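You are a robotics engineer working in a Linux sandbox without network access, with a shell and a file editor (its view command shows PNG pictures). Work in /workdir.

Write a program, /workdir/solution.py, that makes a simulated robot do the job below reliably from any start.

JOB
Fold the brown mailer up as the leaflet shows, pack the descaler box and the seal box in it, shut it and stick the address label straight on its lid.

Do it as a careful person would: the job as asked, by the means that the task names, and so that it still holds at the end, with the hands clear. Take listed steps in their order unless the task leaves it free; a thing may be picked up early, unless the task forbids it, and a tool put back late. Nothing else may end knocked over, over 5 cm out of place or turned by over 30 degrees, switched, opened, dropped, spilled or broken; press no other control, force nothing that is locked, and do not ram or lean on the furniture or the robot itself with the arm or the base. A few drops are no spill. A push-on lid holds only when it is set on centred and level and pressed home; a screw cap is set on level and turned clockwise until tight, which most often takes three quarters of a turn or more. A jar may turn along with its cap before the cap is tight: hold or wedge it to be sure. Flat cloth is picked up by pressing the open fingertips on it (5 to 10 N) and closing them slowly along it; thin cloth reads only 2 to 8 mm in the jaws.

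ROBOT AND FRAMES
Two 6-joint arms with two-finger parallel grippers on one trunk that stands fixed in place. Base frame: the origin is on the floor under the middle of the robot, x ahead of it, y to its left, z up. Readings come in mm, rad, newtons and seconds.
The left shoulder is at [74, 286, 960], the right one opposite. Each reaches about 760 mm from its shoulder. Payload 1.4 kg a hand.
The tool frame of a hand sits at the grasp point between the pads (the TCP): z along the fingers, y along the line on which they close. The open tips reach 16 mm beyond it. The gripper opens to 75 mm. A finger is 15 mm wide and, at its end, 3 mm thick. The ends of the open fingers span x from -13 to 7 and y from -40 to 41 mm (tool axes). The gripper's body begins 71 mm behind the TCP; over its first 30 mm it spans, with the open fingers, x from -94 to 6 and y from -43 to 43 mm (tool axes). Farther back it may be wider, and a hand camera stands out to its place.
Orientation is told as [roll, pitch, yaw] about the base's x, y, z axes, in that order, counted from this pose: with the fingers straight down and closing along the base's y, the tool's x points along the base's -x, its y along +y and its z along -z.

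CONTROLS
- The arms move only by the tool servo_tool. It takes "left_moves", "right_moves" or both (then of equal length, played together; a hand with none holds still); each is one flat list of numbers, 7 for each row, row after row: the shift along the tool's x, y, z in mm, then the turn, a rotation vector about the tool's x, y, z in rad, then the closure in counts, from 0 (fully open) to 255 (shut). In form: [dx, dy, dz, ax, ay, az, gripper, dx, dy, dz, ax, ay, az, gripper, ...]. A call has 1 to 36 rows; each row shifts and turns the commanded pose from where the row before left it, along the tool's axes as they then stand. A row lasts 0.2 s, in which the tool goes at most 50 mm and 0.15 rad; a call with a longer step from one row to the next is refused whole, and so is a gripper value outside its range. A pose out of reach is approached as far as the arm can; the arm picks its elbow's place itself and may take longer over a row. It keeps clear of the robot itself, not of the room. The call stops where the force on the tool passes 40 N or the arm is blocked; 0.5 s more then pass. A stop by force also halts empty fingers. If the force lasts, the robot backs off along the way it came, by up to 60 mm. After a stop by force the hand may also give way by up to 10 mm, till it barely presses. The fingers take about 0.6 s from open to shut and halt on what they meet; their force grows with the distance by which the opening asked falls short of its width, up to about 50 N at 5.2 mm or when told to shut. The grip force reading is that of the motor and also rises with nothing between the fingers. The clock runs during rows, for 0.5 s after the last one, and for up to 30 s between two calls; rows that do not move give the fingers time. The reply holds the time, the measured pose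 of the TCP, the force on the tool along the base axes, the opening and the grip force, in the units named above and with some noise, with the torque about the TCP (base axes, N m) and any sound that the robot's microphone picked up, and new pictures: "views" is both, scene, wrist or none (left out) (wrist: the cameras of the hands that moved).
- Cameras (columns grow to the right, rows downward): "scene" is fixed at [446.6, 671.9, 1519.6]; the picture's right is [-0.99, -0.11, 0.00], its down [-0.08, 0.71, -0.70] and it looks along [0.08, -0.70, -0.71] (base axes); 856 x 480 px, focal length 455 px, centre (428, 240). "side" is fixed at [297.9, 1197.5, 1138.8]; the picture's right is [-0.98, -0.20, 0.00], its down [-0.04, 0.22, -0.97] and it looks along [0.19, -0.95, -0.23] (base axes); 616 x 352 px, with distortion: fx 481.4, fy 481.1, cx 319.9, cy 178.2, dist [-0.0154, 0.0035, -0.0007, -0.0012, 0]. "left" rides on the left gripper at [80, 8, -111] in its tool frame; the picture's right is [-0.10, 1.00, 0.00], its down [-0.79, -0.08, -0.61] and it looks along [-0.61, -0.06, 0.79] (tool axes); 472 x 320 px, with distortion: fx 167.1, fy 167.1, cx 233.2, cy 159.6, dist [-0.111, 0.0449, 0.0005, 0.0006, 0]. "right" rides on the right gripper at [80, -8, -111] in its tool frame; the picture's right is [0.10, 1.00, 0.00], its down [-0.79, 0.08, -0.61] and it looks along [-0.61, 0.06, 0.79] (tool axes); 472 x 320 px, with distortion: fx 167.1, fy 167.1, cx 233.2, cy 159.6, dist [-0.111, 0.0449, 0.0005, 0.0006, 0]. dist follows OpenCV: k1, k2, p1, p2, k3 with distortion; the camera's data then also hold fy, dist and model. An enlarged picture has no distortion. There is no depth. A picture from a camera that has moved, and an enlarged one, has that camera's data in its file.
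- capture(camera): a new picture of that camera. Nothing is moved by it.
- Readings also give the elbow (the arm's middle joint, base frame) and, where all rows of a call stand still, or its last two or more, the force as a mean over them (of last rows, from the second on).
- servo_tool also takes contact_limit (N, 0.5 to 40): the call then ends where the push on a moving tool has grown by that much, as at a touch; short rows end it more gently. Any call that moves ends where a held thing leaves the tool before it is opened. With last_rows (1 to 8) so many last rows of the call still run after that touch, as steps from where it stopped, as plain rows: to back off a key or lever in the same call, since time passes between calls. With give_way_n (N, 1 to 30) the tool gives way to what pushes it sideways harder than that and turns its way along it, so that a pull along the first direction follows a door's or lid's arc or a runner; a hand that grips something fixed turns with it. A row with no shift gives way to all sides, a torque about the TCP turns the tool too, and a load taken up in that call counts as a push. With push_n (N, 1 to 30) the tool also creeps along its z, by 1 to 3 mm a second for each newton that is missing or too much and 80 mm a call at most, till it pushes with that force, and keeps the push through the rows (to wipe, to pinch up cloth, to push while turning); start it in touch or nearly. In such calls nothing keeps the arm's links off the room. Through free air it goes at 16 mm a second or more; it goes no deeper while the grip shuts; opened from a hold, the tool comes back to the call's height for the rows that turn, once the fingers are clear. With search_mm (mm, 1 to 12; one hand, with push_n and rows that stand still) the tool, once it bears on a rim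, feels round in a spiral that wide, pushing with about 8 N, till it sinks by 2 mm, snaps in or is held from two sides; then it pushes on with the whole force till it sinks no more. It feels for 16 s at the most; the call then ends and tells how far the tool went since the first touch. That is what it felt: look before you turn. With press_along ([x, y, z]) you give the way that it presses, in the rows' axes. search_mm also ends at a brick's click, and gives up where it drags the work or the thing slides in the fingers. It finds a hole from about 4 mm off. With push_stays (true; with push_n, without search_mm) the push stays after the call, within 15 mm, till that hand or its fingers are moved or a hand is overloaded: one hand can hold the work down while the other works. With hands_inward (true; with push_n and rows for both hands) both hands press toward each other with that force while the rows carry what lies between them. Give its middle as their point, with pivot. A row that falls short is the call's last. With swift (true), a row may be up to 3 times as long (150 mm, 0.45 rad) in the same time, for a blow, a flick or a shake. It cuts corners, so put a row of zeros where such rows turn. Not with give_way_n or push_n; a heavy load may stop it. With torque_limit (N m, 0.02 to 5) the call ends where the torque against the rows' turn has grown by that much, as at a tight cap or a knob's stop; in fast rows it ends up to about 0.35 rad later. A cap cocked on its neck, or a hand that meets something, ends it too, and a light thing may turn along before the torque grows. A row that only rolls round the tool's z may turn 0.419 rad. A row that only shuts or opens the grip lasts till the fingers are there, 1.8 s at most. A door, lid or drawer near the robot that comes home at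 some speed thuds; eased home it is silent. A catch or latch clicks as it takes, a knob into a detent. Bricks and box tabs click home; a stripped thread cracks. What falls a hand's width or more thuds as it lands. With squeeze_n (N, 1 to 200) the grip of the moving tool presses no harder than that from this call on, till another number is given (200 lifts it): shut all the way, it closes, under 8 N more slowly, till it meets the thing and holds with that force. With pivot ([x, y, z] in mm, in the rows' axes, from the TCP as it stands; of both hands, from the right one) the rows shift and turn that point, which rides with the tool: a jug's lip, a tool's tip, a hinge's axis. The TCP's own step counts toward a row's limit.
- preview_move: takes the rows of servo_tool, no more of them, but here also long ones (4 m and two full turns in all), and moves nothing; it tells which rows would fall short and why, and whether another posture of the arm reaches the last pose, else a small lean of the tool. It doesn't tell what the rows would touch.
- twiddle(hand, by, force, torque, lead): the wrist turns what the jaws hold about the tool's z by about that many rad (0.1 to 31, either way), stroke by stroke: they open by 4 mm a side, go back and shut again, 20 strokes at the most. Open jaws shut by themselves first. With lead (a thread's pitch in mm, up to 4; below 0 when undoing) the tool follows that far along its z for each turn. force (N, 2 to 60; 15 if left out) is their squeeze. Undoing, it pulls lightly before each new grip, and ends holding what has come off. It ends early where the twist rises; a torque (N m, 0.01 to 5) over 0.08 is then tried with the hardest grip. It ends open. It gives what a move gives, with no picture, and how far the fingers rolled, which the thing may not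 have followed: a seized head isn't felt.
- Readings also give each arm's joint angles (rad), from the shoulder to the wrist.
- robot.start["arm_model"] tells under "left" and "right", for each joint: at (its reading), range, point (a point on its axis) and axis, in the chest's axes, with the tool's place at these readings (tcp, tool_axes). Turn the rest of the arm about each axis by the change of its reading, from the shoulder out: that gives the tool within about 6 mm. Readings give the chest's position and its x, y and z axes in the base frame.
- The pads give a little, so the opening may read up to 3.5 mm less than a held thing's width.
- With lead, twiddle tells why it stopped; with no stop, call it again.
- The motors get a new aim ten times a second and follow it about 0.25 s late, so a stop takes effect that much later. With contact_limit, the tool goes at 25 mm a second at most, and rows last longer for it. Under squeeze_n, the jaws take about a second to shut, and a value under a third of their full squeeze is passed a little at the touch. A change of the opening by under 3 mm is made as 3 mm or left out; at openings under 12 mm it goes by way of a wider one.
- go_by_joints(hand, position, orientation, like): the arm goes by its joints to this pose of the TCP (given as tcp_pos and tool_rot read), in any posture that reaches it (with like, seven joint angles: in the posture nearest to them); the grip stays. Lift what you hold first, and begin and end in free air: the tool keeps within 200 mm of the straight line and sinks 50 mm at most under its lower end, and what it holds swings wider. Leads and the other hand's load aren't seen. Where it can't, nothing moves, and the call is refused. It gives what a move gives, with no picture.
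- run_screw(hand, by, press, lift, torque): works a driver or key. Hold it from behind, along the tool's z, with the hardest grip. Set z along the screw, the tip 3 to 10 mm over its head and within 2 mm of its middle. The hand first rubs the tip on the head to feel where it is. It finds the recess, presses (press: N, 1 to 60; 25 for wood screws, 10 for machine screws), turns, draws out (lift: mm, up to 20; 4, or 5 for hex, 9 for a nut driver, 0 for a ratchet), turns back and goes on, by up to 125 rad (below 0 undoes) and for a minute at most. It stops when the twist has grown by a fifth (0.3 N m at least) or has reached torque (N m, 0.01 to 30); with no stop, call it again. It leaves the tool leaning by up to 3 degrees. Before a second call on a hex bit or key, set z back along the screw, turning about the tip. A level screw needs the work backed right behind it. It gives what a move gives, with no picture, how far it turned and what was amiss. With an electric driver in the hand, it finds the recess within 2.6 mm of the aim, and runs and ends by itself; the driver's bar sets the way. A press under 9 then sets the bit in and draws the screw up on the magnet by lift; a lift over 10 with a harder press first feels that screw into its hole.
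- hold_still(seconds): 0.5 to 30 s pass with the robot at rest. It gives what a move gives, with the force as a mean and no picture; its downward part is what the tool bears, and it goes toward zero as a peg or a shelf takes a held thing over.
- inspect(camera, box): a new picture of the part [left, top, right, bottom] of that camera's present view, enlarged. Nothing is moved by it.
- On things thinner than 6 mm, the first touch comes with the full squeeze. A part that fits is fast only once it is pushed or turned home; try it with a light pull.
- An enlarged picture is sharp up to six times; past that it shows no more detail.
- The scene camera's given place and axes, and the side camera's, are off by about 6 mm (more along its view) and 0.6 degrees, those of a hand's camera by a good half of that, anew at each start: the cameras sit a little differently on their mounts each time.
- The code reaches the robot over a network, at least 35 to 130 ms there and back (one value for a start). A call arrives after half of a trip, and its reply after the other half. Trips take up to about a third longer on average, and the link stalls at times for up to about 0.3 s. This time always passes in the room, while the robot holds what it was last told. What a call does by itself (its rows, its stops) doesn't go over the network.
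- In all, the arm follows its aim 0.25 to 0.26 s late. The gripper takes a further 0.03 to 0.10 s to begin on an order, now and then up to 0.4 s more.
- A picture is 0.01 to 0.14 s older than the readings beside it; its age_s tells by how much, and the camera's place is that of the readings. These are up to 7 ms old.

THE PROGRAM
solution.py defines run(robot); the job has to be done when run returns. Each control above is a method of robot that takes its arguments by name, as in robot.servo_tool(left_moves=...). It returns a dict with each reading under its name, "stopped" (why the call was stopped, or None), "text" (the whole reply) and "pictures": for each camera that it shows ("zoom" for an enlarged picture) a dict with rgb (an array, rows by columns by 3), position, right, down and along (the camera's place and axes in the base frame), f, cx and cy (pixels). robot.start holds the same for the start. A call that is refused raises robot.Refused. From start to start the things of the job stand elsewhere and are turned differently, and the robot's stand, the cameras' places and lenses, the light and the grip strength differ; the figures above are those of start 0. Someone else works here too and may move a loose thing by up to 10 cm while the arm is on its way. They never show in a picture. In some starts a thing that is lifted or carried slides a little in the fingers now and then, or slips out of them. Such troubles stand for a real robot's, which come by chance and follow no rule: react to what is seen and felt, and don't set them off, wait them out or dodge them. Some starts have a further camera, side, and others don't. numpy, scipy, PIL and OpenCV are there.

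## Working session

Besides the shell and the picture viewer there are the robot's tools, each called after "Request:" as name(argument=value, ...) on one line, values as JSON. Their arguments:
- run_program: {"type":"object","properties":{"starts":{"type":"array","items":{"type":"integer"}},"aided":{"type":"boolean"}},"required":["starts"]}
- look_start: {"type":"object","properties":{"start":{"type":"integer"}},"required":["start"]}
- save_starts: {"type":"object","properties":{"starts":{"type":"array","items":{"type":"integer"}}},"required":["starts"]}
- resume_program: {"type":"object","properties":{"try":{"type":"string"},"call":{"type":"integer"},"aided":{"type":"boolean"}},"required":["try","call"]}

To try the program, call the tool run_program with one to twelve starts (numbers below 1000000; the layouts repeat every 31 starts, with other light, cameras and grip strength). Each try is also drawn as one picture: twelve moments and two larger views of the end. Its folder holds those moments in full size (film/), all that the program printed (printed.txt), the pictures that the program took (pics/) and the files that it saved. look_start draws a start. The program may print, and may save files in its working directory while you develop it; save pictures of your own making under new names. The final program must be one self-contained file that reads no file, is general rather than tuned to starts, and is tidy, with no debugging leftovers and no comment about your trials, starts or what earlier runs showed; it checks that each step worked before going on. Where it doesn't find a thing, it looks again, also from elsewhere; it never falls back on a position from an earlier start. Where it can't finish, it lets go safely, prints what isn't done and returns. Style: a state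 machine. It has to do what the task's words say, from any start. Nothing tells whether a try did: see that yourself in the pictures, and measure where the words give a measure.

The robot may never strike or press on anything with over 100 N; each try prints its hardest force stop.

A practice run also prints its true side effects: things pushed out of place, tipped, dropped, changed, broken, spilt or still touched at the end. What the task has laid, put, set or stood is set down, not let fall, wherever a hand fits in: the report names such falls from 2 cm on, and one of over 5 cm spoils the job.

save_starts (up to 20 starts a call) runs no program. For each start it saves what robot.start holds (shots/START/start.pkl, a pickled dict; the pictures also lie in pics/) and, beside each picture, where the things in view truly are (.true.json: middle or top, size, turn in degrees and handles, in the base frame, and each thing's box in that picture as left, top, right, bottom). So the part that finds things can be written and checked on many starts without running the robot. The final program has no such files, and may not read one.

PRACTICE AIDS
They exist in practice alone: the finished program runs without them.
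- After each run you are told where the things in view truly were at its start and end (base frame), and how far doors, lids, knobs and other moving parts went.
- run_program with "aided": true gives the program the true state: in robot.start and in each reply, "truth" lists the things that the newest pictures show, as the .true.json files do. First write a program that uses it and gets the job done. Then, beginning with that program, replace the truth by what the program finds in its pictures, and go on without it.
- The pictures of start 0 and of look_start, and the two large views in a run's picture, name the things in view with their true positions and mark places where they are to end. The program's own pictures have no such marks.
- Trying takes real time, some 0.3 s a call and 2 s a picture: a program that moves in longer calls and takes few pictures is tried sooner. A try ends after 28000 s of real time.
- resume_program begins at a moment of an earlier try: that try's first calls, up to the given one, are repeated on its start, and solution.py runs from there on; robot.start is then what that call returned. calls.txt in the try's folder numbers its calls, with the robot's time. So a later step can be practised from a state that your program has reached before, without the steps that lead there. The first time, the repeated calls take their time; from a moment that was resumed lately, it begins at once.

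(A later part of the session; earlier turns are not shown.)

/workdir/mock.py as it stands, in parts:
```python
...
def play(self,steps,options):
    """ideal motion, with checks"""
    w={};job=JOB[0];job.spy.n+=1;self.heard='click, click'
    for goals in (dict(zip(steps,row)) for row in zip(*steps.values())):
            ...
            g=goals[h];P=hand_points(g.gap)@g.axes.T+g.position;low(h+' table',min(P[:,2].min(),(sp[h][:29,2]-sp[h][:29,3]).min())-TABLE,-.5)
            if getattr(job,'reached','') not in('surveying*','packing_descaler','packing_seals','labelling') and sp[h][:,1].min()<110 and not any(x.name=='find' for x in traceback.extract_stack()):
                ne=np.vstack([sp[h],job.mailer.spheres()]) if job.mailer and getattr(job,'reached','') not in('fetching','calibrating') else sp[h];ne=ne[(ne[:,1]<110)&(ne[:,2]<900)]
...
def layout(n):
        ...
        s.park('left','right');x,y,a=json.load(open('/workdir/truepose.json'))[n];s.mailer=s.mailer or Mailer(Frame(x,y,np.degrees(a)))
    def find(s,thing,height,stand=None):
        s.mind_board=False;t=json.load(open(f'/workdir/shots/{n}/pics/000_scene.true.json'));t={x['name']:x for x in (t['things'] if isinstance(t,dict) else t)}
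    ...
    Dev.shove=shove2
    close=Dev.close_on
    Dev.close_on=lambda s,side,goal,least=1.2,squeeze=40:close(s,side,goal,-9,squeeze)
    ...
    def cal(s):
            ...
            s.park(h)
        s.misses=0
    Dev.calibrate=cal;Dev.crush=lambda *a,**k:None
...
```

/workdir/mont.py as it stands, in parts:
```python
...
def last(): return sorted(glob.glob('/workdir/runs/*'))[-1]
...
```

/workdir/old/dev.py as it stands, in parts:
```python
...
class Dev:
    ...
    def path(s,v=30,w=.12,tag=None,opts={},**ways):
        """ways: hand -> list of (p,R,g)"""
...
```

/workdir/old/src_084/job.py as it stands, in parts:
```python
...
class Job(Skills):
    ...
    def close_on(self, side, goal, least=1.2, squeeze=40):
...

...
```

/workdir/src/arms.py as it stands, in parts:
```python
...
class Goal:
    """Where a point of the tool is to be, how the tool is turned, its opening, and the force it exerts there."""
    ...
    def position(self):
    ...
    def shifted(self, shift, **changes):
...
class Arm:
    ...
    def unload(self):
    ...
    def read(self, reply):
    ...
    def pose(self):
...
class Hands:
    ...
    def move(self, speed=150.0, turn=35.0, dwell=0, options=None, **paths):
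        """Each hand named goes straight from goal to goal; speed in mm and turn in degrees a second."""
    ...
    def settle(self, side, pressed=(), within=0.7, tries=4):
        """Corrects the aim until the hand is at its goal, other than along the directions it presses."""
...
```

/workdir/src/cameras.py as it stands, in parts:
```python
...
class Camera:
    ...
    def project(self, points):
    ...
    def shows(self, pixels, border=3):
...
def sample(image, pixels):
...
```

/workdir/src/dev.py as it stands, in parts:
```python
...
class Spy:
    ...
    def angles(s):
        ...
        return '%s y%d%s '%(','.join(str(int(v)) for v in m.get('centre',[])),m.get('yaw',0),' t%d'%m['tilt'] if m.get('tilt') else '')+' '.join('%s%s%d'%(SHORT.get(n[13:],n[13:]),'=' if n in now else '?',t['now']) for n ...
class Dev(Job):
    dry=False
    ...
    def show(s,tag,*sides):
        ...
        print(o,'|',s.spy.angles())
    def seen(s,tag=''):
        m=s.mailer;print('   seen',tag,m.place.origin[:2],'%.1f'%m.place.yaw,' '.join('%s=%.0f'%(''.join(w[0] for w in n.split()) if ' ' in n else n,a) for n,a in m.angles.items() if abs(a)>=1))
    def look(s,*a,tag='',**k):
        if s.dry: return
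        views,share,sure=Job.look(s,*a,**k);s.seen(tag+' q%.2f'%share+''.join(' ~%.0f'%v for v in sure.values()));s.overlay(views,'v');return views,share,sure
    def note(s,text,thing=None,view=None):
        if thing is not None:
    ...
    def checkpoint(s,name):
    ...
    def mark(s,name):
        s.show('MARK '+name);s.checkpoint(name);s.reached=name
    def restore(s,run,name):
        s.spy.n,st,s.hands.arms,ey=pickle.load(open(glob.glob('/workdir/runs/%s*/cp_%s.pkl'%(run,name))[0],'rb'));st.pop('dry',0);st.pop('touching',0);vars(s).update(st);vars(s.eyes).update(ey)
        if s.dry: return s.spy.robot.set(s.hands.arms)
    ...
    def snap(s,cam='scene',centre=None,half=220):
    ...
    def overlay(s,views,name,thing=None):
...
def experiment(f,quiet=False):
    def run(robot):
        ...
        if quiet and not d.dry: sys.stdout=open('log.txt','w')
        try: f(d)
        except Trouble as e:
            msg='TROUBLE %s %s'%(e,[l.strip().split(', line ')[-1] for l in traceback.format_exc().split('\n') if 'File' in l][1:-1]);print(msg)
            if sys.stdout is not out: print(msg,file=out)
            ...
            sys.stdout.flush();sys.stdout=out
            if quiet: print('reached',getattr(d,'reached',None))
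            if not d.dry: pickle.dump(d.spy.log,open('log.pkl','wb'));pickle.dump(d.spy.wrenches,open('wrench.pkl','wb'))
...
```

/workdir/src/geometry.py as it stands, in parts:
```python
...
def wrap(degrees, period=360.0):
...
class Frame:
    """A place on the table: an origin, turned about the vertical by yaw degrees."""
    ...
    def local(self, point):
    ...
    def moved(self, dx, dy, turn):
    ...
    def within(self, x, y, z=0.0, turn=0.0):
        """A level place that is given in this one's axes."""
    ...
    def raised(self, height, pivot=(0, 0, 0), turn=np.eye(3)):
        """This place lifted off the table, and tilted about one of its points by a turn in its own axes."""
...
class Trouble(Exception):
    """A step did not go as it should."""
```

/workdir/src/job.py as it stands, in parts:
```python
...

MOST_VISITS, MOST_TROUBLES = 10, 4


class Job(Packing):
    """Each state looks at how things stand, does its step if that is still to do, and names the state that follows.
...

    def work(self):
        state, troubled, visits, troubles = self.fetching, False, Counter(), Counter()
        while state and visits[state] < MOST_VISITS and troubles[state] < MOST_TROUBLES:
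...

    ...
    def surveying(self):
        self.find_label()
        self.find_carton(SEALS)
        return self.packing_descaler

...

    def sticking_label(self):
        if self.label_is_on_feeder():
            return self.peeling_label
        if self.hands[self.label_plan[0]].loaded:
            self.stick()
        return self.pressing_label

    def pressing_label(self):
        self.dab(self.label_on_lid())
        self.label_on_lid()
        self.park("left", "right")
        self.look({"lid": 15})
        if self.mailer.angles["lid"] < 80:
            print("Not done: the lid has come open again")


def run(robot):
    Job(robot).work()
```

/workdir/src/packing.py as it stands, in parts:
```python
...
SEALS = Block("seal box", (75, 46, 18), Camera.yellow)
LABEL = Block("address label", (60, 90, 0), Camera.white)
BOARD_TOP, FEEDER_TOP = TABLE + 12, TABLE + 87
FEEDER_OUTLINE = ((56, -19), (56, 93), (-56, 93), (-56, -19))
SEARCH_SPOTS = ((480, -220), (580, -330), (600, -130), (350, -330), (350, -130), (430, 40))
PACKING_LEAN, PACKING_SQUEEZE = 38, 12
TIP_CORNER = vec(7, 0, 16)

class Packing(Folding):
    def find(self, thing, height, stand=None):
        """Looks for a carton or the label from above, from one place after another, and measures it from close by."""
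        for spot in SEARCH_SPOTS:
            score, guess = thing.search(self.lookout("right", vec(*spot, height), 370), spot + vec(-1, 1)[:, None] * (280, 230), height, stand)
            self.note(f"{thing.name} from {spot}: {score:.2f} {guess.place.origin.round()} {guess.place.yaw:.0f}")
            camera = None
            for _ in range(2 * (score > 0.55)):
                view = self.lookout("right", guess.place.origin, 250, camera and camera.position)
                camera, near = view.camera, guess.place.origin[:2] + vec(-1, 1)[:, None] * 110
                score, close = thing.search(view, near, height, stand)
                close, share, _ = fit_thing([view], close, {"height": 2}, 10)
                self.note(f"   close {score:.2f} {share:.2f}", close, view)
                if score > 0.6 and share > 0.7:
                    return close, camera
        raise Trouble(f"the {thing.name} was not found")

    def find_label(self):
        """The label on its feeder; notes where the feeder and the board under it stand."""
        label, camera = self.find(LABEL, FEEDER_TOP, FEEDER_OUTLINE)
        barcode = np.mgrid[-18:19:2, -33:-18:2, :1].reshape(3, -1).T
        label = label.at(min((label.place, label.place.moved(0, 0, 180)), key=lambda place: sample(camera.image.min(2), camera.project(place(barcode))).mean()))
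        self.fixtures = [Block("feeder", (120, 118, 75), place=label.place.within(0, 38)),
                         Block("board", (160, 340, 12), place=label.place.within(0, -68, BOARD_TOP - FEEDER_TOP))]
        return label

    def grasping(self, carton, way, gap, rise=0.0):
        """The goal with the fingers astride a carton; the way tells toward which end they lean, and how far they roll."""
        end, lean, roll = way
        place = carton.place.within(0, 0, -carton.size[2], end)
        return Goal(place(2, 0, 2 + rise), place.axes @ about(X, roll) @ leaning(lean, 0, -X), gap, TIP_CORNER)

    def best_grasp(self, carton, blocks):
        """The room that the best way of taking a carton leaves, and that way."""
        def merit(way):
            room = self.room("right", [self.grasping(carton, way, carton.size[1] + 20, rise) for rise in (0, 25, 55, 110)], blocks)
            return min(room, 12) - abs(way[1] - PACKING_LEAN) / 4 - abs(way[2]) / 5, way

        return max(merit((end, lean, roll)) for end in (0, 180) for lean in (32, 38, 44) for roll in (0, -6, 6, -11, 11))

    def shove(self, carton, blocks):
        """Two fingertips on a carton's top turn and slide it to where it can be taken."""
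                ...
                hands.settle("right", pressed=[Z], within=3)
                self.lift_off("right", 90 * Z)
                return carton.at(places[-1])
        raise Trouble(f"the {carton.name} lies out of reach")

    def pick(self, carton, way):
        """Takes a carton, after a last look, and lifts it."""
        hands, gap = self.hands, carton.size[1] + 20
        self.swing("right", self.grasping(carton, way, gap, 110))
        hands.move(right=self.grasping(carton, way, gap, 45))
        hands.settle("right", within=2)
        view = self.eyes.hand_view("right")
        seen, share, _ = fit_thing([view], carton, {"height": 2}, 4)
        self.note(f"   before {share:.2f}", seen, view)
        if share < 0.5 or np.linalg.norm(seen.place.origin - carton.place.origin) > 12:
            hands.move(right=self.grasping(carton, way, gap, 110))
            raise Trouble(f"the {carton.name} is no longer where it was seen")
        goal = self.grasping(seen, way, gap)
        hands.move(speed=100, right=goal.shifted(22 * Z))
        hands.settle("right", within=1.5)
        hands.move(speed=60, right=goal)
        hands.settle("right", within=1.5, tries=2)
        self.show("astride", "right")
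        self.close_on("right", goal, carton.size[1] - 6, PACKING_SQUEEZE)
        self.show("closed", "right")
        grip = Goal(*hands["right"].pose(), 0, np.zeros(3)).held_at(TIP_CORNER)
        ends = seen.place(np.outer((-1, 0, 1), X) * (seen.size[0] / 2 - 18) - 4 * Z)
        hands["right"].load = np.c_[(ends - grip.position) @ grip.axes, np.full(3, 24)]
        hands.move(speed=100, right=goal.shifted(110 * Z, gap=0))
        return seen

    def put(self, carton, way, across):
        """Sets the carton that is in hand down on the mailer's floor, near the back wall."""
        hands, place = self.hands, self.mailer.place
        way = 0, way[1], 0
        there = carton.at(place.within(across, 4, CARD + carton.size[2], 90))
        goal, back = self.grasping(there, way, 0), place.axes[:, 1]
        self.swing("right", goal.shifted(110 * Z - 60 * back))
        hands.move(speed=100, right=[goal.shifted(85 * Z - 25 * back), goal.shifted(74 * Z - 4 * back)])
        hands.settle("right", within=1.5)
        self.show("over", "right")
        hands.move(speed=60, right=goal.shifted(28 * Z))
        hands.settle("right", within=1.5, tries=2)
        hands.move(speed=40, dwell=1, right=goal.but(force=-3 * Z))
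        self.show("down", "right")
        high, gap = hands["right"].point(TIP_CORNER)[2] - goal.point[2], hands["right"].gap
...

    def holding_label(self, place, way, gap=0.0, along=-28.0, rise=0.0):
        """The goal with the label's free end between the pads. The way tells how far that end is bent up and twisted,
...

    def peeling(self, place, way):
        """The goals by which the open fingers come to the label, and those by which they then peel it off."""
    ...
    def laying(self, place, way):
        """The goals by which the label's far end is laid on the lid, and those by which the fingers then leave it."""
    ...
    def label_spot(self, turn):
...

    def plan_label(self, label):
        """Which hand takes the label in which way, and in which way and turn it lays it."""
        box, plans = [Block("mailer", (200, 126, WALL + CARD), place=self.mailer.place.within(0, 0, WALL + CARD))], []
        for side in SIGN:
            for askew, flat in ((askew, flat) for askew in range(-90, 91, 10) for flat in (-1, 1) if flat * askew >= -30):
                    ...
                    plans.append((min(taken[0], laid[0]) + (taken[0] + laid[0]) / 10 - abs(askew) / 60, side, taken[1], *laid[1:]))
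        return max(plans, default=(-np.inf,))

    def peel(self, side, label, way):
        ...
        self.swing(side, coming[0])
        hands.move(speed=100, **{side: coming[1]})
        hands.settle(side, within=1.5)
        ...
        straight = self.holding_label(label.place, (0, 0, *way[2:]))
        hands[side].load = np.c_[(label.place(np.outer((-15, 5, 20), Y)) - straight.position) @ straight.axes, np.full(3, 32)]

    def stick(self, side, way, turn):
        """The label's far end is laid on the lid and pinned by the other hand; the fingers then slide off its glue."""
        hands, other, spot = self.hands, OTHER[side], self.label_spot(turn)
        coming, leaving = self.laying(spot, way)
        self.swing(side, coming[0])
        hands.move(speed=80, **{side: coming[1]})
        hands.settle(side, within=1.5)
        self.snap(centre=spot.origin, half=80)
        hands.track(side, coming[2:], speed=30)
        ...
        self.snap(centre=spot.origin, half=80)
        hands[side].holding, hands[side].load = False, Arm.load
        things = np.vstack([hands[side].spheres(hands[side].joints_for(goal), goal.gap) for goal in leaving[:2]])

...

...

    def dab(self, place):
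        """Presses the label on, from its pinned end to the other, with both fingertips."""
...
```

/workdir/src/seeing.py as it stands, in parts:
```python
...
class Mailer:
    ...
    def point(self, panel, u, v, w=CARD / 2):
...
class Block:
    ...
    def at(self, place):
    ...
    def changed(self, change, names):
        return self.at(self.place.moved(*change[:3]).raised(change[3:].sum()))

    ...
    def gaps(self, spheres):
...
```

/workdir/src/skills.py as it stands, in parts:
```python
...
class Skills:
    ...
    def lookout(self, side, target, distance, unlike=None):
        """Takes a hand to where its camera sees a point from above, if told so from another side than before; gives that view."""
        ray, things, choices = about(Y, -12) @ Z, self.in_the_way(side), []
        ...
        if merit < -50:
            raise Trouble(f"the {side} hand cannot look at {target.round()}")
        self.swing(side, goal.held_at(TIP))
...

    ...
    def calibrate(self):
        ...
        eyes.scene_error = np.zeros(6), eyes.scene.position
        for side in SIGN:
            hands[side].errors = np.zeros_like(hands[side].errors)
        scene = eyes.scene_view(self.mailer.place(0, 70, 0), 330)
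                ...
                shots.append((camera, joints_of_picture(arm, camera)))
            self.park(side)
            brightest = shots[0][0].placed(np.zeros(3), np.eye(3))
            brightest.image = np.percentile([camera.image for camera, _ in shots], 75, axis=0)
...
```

View /workdir/pics/m.png

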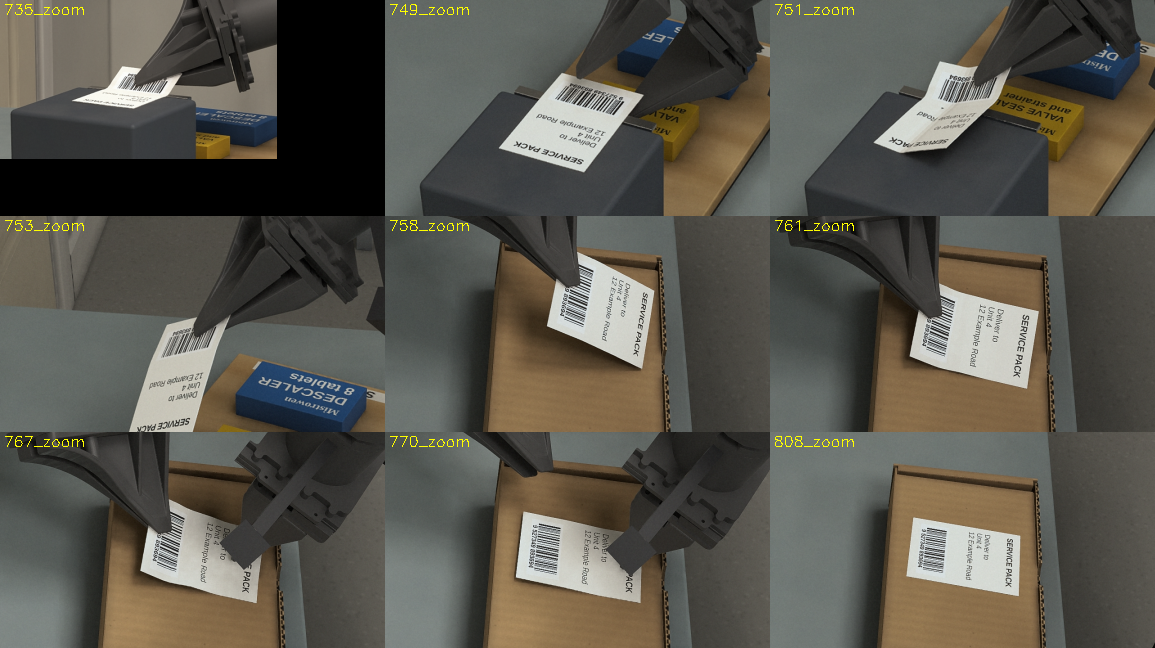

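```bash
cd /workdir; python3 - <<'EOF'
import re
p='src/packing.py';s=open(p).read()
a=s.index('class Packing(Folding):');b=s.index('    def grasping(')
s=s[:a]+'''class Packing(Folding):
    def __init__(self, robot):
        super().__init__(robot)
        self.seen, self.taken_at, self.in_hand, self.label_plan, self.label_brightness = {}, {}, None, None, 0.0

    def over_floor(self, point):
        return (abs(self.mailer.place.local(point)[:2]) < (HALF_WIDTH, HALF_DEPTH)).all()

    def top_of(self, thing, point):
        """How high the label lies, or the top of a carton that stands at a point: in the mailer, on the board or on the table."""
        if thing.name == LABEL.name:
            return FEEDER_TOP
        on_board = self.fixtures[1].gaps(np.array([[*point[:2], TABLE, 0]]))[0] < 5
        return thing.size[2] + (TABLE + CARD if self.over_floor(point) else BOARD_TOP if on_board else TABLE)

    def measure(self, thing, stand):
        """Measures a thing near where it is thought to be, if need be from a second side; gives it and the camera, or None."""
        camera = None
        for _ in range(2):
            view = self.lookout("right", thing.place.origin, 250, camera and camera.position)
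            camera, (x, y, height) = view.camera, thing.place.origin
            score, found = thing.search(view, vec(x, y) + vec(-1, 1)[:, None] * 110, height, stand)
            ray = found.place.origin - camera.position
            x, y, height = camera.position + ray * (self.top_of(thing, found.place.origin) - camera.position[2]) / ray[2]
            found, share, _ = fit_thing([view], thing.at(Frame(x, y, found.place.yaw, height)), {}, 10)
            self.note(f"   close {score:.2f} {share:.2f}", found, view)
            if score > 0.55 and share > 0.6:
                return found, camera

    def find(self, thing, stand=None):
        """Looks for a carton or the label where it was last seen, and then from one place after another."""
        found = thing.name in self.seen and self.measure(self.seen[thing.name], stand)
        for spot in SEARCH_SPOTS:
            if found:
                break
            height = FEEDER_TOP if stand else BOARD_TOP + thing.size[2]
            score, guess = thing.search(self.lookout("right", vec(*spot, height), 370), spot + vec(-1, 1)[:, None] * (280, 230), height, stand)
            self.note(f"{thing.name} from {spot}: {score:.2f} {guess.place.origin.round()} {guess.place.yaw:.0f}")
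            found = score > 0.45 and self.measure(guess, stand)
        if not found:
            raise Trouble(f"the {thing.name} was not found")
        self.seen[thing.name] = found[0]
        return found

    def find_label(self):
        """Finds the label, tells its ends apart by the barcode, and notes where the feeder and the board under it stand."""
        label, camera = self.find(LABEL, FEEDER_OUTLINE)
        barcode = np.mgrid[-18:19:2, -33:-18:2, :1].reshape(3, -1).T
        place = min((label.place, label.place.moved(0, 0, 180)), key=lambda place: sample(camera.image.min(2), camera.project(place(barcode))).mean())
        self.seen[LABEL.name] = label.at(place)
        self.fixtures = [Block("feeder", (120, 118, 75), place=place.within(0, 38)),
                         Block("board", (160, 340, 12), place=place.within(0, -68, BOARD_TOP - FEEDER_TOP))]

    def as_block(self):
        return Block("mailer", (200, 126, WALL + CARD), place=self.mailer.place.within(0, 0, WALL + CARD))

'''+s[b:]
s=s.replace('''                self.lift_off("right", 90 * Z)
                return carton.at(places[-1])''','''                self.lift_off("right", 90 * Z)
                self.seen[carton.name] = carton.at(places[-1])
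                return''')
a=s.index('    def pick(');b=s.index('    def holding_label(')
s=s[:a]+'''    def pick(self, carton, way):
        """Takes a carton, after a last look, and lifts it."""
        hands, gap = self.hands, carton.size[1] + 20
        self.swing("right", self.grasping(carton, way, gap, 110))
        hands.move(right=self.grasping(carton, way, gap, 45))
        hands.settle("right", within=2)
        view = self.eyes.hand_view("right")
        seen, share, _ = fit_thing([view], carton, {}, 4)
        self.note(f"   before {share:.2f}", seen, view)
        if share < 0.4 or np.linalg.norm(seen.place.origin - carton.place.origin) > 12:
            raise Trouble(f"the {carton.name} is no longer where it was seen")
        goal = self.grasping(seen, way, gap)
        hands.move(speed=100, right=goal.shifted(22 * Z))
        hands.settle("right", within=1.5)
        hands.move(speed=60, right=goal)
        hands.settle("right", within=1.5, tries=2)
        self.show("astride", "right")
        self.close_on("right", goal, carton.size[1] - 6, PACKING_SQUEEZE)
        self.show("closed", "right")
        grip = Goal(*hands["right"].pose(), 0, np.zeros(3))
        ends = seen.place(np.outer((-1, 0, 1), X) * (seen.size[0] / 2 - 18) - 4 * Z)
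        hands["right"].load = np.c_[(ends - grip.position) @ grip.axes, np.full(3, 24)]
        self.taken_at["right"], self.in_hand = goal, (carton, way)
        hands.move(speed=100, right=goal.shifted(110 * Z, gap=0))

    def put(self, across):
        """Sets the carton that is in hand down on the mailer's floor, near the back wall."""
        hands, (carton, (_, lean, _)) = self.hands, self.in_hand

        def setting_down():
            there = carton.at(self.mailer.place.within(across, 4, CARD + carton.size[2], 90))
            return there, self.grasping(there, (0, lean, 0), 0), self.mailer.place.axes[:, 1]

        there, goal, back = setting_down()
        self.swing("right", goal.shifted(110 * Z - 60 * back))
        self.look({"lid": 5})
        there, goal, back = setting_down()
        hands.move(speed=100, right=[goal.shifted(85 * Z - 25 * back), goal.shifted(74 * Z - 4 * back)])
        hands.settle("right", within=1.5)
        self.show("over", "right")
        hands.move(speed=60, right=goal.shifted(28 * Z))
        hands.settle("right", within=1.5, tries=2)
        hands.move(speed=40, dwell=1, right=goal.but(force=-3 * Z))
        self.show("down", "right")
        if hands["right"].point(TIP_CORNER)[2] - goal.point[2] > 10:
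            raise Trouble(f"the {carton.name} did not come down on the mailer's floor")
        hands["right"].unload()
        self.seen[carton.name], goal = there, goal.but(gap=carton.size[1] + 7)
        hands.move(dwell=2, right=goal)
        hands.move(speed=100, right=[goal.shifted(30 * Z), goal.shifted(75 * Z - 25 * back), goal.shifted(110 * Z - 70 * back)])

    def pack(self, carton, across):
        """Does what is next to get a carton into the mailer; tells whether it was seen to lie there."""
        if not self.hands["right"].loaded:
            carton, _ = self.find(carton)
            if self.over_floor(carton.place.origin):
                return True
            blocks = self.fixtures + [self.as_block()] + [other for other in self.seen.values() if other is not carton]
            room, way = self.best_grasp(carton, blocks)
            self.note(f"grasp {room:.0f} {way}")
            if room < 0:
                self.shove(carton, blocks)
                return False
            self.pick(carton, way)
        self.put(across)
        return False

    def put_back(self):
        """What a hand still carries is set down where it was taken."""
        for side, goal in self.taken_at.items():
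            if self.hands[side].loaded:
                self.swing(side, goal.shifted(110 * Z, gap=0))
                self.hands.move(speed=60, dwell=1, **{side: goal.but(gap=0)})
                self.hands[side].unload()
                self.let_go(side, goal.gap)
                self.park(side)

'''+s[b:]
a=s.index('    def plan_label(');b=s.index('        for side in SIGN:\n            for askew, flat in')
s=s[:a]+'''    def plan_label(self, label):
        """Which hand takes the label in which way, and in which way and turn it lays it."""
        box, plans = [self.as_block()], []
'''+s[b:]
a=s.index('        return max(plans, default=');b=s.index('        hands.move(speed=100, **{side: coming[1]})')
s=s[:a]+'''        if not plans or max(plans)[0] < -12:
            raise Trouble("no hand can both take the label and lay it on the lid")
        self.note(f"plan {max(plans)}")
        return max(plans)[1:]

    def feeder_brightness(self):
        """How bright the label's place on the feeder is in the scene camera, or None where an arm hides it."""
        place = self.seen[LABEL.name].place
        view = self.eyes.scene_view(place.origin, 90)
        pixels = view.camera.project(place(np.mgrid[-20:21:4, -5:36:4, :1].reshape(3, -1).T))
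        pixels = pixels[view.camera.shows(pixels) & (sample(view.hidden, pixels) == 0)]
        return sample(view.camera.image.min(2), pixels).mean() if len(pixels) > 20 else None

    def label_is_on_feeder(self):
        now = self.feeder_brightness()
        self.note(f"feeder {self.label_brightness} -> {now}")
        return bool(now and self.label_brightness and now > 0.7 * self.label_brightness)

    def peel(self):
        """Pinches the label's free end, lifts it off its feeder and brings it over the lid."""
        hands, label = self.hands, self.seen[LABEL.name]
        side, way, *laid = self.plan_label(label)
        self.label_plan, self.label_brightness = (side, *laid), self.feeder_brightness()
        coming, leaving = self.peeling(label.place, way)
        self.swing(side, coming[0])
'''+s[b:]
s=s.replace('''np.full(3, 32)]

    def stick(self, side, way, turn):
        """The label's far end is laid on the lid and pinned by the other hand; the fingers then slide off its glue."""
        hands, other, spot = self.hands, OTHER[side], self.label_spot(turn)
''','''np.full(3, 32)]
        self.taken_at[side] = coming[2]
        self.swing(side, self.laying(self.label_spot(laid[1]), laid[0])[0][0])

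    def stick(self):
        """The label's far end is laid on the lid and pinned by the other hand; the fingers then slide off its glue."""
        side, way, turn = self.label_plan
        self.look({"lid": 3})
        hands, other, spot = self.hands, OTHER[side], self.label_spot(turn)
''')
s=s.replace("        hands[side].holding, hands[side].load = False, Arm.load\n        things","        hands[side].unload()\n        things")
a=s.index('    def dab(')
s=s[:a]+'''    def label_on_lid(self):
        """Where the label lies on the lid, or None."""
        spot, camera = self.label_spot(self.label_plan[2]), None
        for _ in range(2):
            view = self.lookout("left", spot.origin, 230, camera and camera.position)
            score, label = LABEL.search(view, spot.origin[:2] + vec(-1, 1)[:, None] * 60, spot.origin[2])
            (label, share, _), camera = fit_thing([view], label, {}, 6), view.camera
            self.note(f"   on lid {score:.2f} {share:.2f} askew {wrap(label.place.yaw - spot.yaw, 180):.1f}", label, view)
            if score > 0.5 and share > 0.4:
                return Frame(*label.place.origin[:2], spot.yaw + wrap(label.place.yaw - spot.yaw, 180), spot.origin[2])

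    def dab(self, place):
        """Presses the label on with both fingertips, from its pinned end to the other and from its middle outward."""
        hands, axes = self.hands, place.axes @ leaning(0, 0, Y * np.sign(-place.axes[0, 1]))
        self.swing("left", Goal(place(0, 38, 70), axes, 8))
        for gap in (8, 30, 50):
            dabs = [Goal(place(0, along, 0), axes, gap) for along in np.linspace(38, -38, 7)]
            hands.move(left=dabs[0].shifted(14 * Z))
            hands.settle("left", within=1.5)
            for goal in dabs:
                pressed, clear = goal.but(force=-8 * Z), goal.shifted(12 * Z)
                hands.move(speed=60, left=[clear, goal.shifted(3 * Z), pressed, pressed, pressed, goal, clear, clear])
            self.show(f"dabbed {gap}", "left")
        self.lift_off("left", 70 * Z)
'''
open(p,'w').write(s)

p='src/seeing.py';s=open(p).read()
s=s.replace("return self.at(self.place.moved(*change[:3]).raised(change[3:].sum()))","return self.at(self.place.moved(*change))")
open(p,'w').write(s)

p='src/skills.py';s=open(p).read()
s=s.replace('''        """Takes a hand to where its camera sees a point from above, if told so from another side than before; gives that view."""''',
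'''        """Takes a hand to where its camera sees a point from above, if told so from another side than before, and gives that view;
        where it cannot get, the scene camera has to do."""''')
s=s.replace('''            raise Trouble(f"the {side} hand cannot look at {target.round()}")''','''            self.park(side)
            return self.eyes.scene_view(target, distance)''')
open(p,'w').write(s)

p='src/job.py';s=open(p).read()
s=s.replace("        self.find_carton(SEALS)\n","        self.find(SEALS)\n")
a=s.index('    def sticking_label(');b=s.index('def run(robot)')
s=s[:a]+'''    def sticking_label(self):
        side = self.label_plan[0]
        if self.label_is_on_feeder():
            self.hands[side].unload()
            return self.peeling_label
        if self.hands[side].loaded:
            self.stick()
        return self.pressing_label

    def pressing_label(self):
        place = self.label_on_lid()
        if place is None:
            return self.peeling_label
        self.dab(place)
        return self.checking

    def checking(self):
        place = self.label_on_lid()
        self.park("left", "right")
        self.look({"lid": 15})
        if self.mailer.angles["lid"] < 80:
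            print("Not done: the lid has come open again")
        if place is None or abs(wrap(place.yaw - self.mailer.place.yaw, 180)) > MOST_ASKEW:
            print("Not done: the label does not lie straight on the lid")


'''+s[b:]
s=s.replace("MOST_VISITS, MOST_TROUBLES = 10, 4","MOST_VISITS, MOST_TROUBLES = 10, 4\nMOST_ASKEW = 6.0")
open(p,'w').write(s)

p='src/dev.py';s=open(p).read()
s=s.replace("def seen(s,tag=''):","def tell(s,tag=''):")
a=s.index("    def look(s,*a");b=s.index("    def note(s,text")
s=s[:a]+'''    def look(s,*a,**k):
        if not s.dry: Job.look(s,*a,**k)
    def note_look(s,views,mailer,share,sure):
        m=mailer;print('#%d   seen q%.2f'%(s.spy.n,share),m.place.origin[:2],'%.1f'%m.place.yaw,' '.join('%s=%.0f~%.0f'%(''.join(w[0] for w in n.split()) if ' ' in n else n,m.angles[n],v) for n,v in sure.items()),'|',s.spy.angles());s.overlay(views,'v',mailer)
    def note_trouble(s):
        msg='#%d TROUBLE %s %s'%(s.spy.n,sys.exc_info()[1],[l.strip().split(', line ')[-1] for l in traceback.format_exc().split('\\n') if 'File' in l][1:-1]);print(msg);s.troubles_seen=getattr(s,'troubles_seen',[])+['#%d %s: %s'%(s.spy.n,getattr(s,'reached',''),str(sys.exc_info()[1])[:90])]
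        s.show('trouble','left','right')
        if s.mailer: s.snap()
        if len(s.troubles_seen)>=getattr(s,'most',99): raise Stop()
'''+s[b:]
s=s.replace("class Dev(Job):","class Stop(Exception): pass\nclass Dev(Job):")
s=s.replace("        s.show('MARK '+name);s.checkpoint(name);s.reached=name","        s.marks=getattr(s,'marks',Counter());s.marks[name]+=1;s.show('MARK '+name+' t%.0f'%s.spy.last.get('time_s',0));s.reached=name;s.checkpoint(name+(str(s.marks[name]) if s.marks[name]>1 else ''))\n        if name==getattr(s,'until',None): raise Stop()")
s=s.replace("st.pop('touching',0);","[st.pop(k,0) for k in('touching','most','until','troubles_seen')];")
s=s.replace("        try: f(d)\n","        try: f(d)\n        except Stop: pass\n")
s=s.replace("if quiet: print('reached',getattr(d,'reached',None))","if quiet: print('reached',getattr(d,'reached',None),*getattr(d,'troubles_seen',[]),sep='\\n')")
open(p,'w').write(s)

p='src/job.py';s=open(p).read()
s=s.replace('''    def work(self):
        state, troubled, visits, troubles = self.fetching, False,''','''    def work(self, state):
        troubled, visits, troubles = False,''').replace("    Job(robot).work()","    job = Job(robot)\n    job.work(job.fetching)")
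open(p,'w').write(s)

p='mock.py';s=open(p).read()
a=s.index("    def find(s,thing,height,stand=None):");b=s.index("    close=Dev.close_on")
s=s[:a]+'''    def find(s,thing,stand=None):
        label,_,cs=layout(n);x=s.seen.get(thing.name) or {b.name:b for b in[label]+cs}[thing.name]
        s.lookout('right',x.place.origin,250);s.seen[thing.name]=x
        return x,None
    def find_label(s):
        find(s,LABEL);s.fixtures=layout(n)[1]
    Dev.find=find;Dev.find_label=find_label;Eyes.hand_view=Eyes.scene_view=lambda *a:None
    Dev.feeder_brightness=lambda s:None
    def lol(s): p=s.label_spot(s.label_plan[2]);s.lookout('left',p.origin,230);return p
    Dev.label_on_lid=lol
    import packing;packing.fit_thing=lambda views,thing,*a:(thing,1,{})
'''+s[b:]
s=s.replace("        s.misses=0","        s.calibrated=True").replace("self.heard='click, click'","self.heard+='click, click'")
s=s.replace("not in('surveying*','packing_descaler','packing_seals','labelling')","not in('surveying*','packing_descaler','packing_seals','peeling_label','sticking_label')")
open(p,'w').write(s)
EOF
cat > solution.py <<'EOF'
import sys; sys.path.insert(0,'/workdir/src')
from dev import *
@quietly
def run(d):
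    d.touching=tuple(PANELS);d.most=4
    d.work(d.fetching)
EOF
time python3 mock.py 0; tail -5 /tmp/mock/out.txt
```

```text
#481 dabbed 30 |l e0,0,-0 F0,0,0 o0 |  y0 
#489 dabbed 50 |l e0,0,-0 F0,0,0 o0 |  y0 
#490 MARK checking t0 |  y0 
reached
checkingMOCK raising_back raise_back_wall 110 {'arms': 13}
MOCK raising_back raise_back_wall 112 {'arms': 14}
MOCK raising_back lift_off 159 {'arms': 11}
MOCK raising_front swing 99 {'left reach': ((0.08), '[21. 30. 70. 83. 62. 18.]')}
MOCK raising_front raise_front_wall 163 {'arms': 18}
MOCK raising_front raise_front_wall 170 {'arms': 17}
MOCK raising_front raise_front_wall 181 {'arms': 9}
MOCK raising_front raise_front_wall 183 {'arms': 10}
MOCK raising_front raise_front_wall 185 {'arms': 11}
MOCK raising_front lift_off 159 {'left reach': ((0.03), '[ 1. 43. 51. 86. 90. -9.]')}
MOCK folding_right_ fold_ear 274 {'right feeder': 7}
MOCK raising_right_ raise_side 309 {'left reach': ((0.09), '[ 25.  22. 122.  44.  67. 113.]')}
MOCK raising_right_ raise_side 316 {'left reach': ((0.1), '[ 25.  23. 123.  43.  67. 112.]')}
MOCK raising_right_ carry 240 {'right feeder': 1}
MOCK raising_right_ carry 243 {'right feeder': 1}
MOCK raising_right_ raise_side 339 {'right feeder': 1}
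MOCK raising_right_ raise_side 344 {'right feeder': 1}
MOCK raising_right_ raise_side 346 {'right feeder': 1}
MOCK raising_right_ raise_side 347 {'right feeder': 1}
MOCK rolling_right_ roll_side 389 {'right feeder': 6}
MOCK rolling_right_ roll_side 392 {'right feeder': 8}
MOCK folding_flap swing 99 {'right reach': ((0.04), '[ 30.  58.  30.  55. 145. -36.]')}
MOCK folding_flap crease 433 {'right reach': ((0.04), '[ 32.  59.  30.  52. 144. -34.]')}
MOCK folding_flap crease 435 {'right reach': ((0.04), '[ 34.  61.  30.  47. 142. -31.]')}
MOCK folding_flap close_on 195 {'right reach': ((0.04), '[ 36.  63.  30.  44. 141. -28.]')}
MOCK folding_flap crease 440 {'right reach': ((0.04), '[ 37.  62.  30.  42. 137. -31.]')}
MOCK shutting lean_lid 510 {'left trunk': -2}
MOCK shutting swing 99 {'right feeder': 5}
MOCK shutting pin 140 {'right feeder': -6}
MOCK shutting pin 142 {'right feeder': -9}
MOCK shutting lift_off 159 {'right feeder': -7}
mock done []

real	0m37.850s
user	0m35.090s
sys	0m1.968s
```

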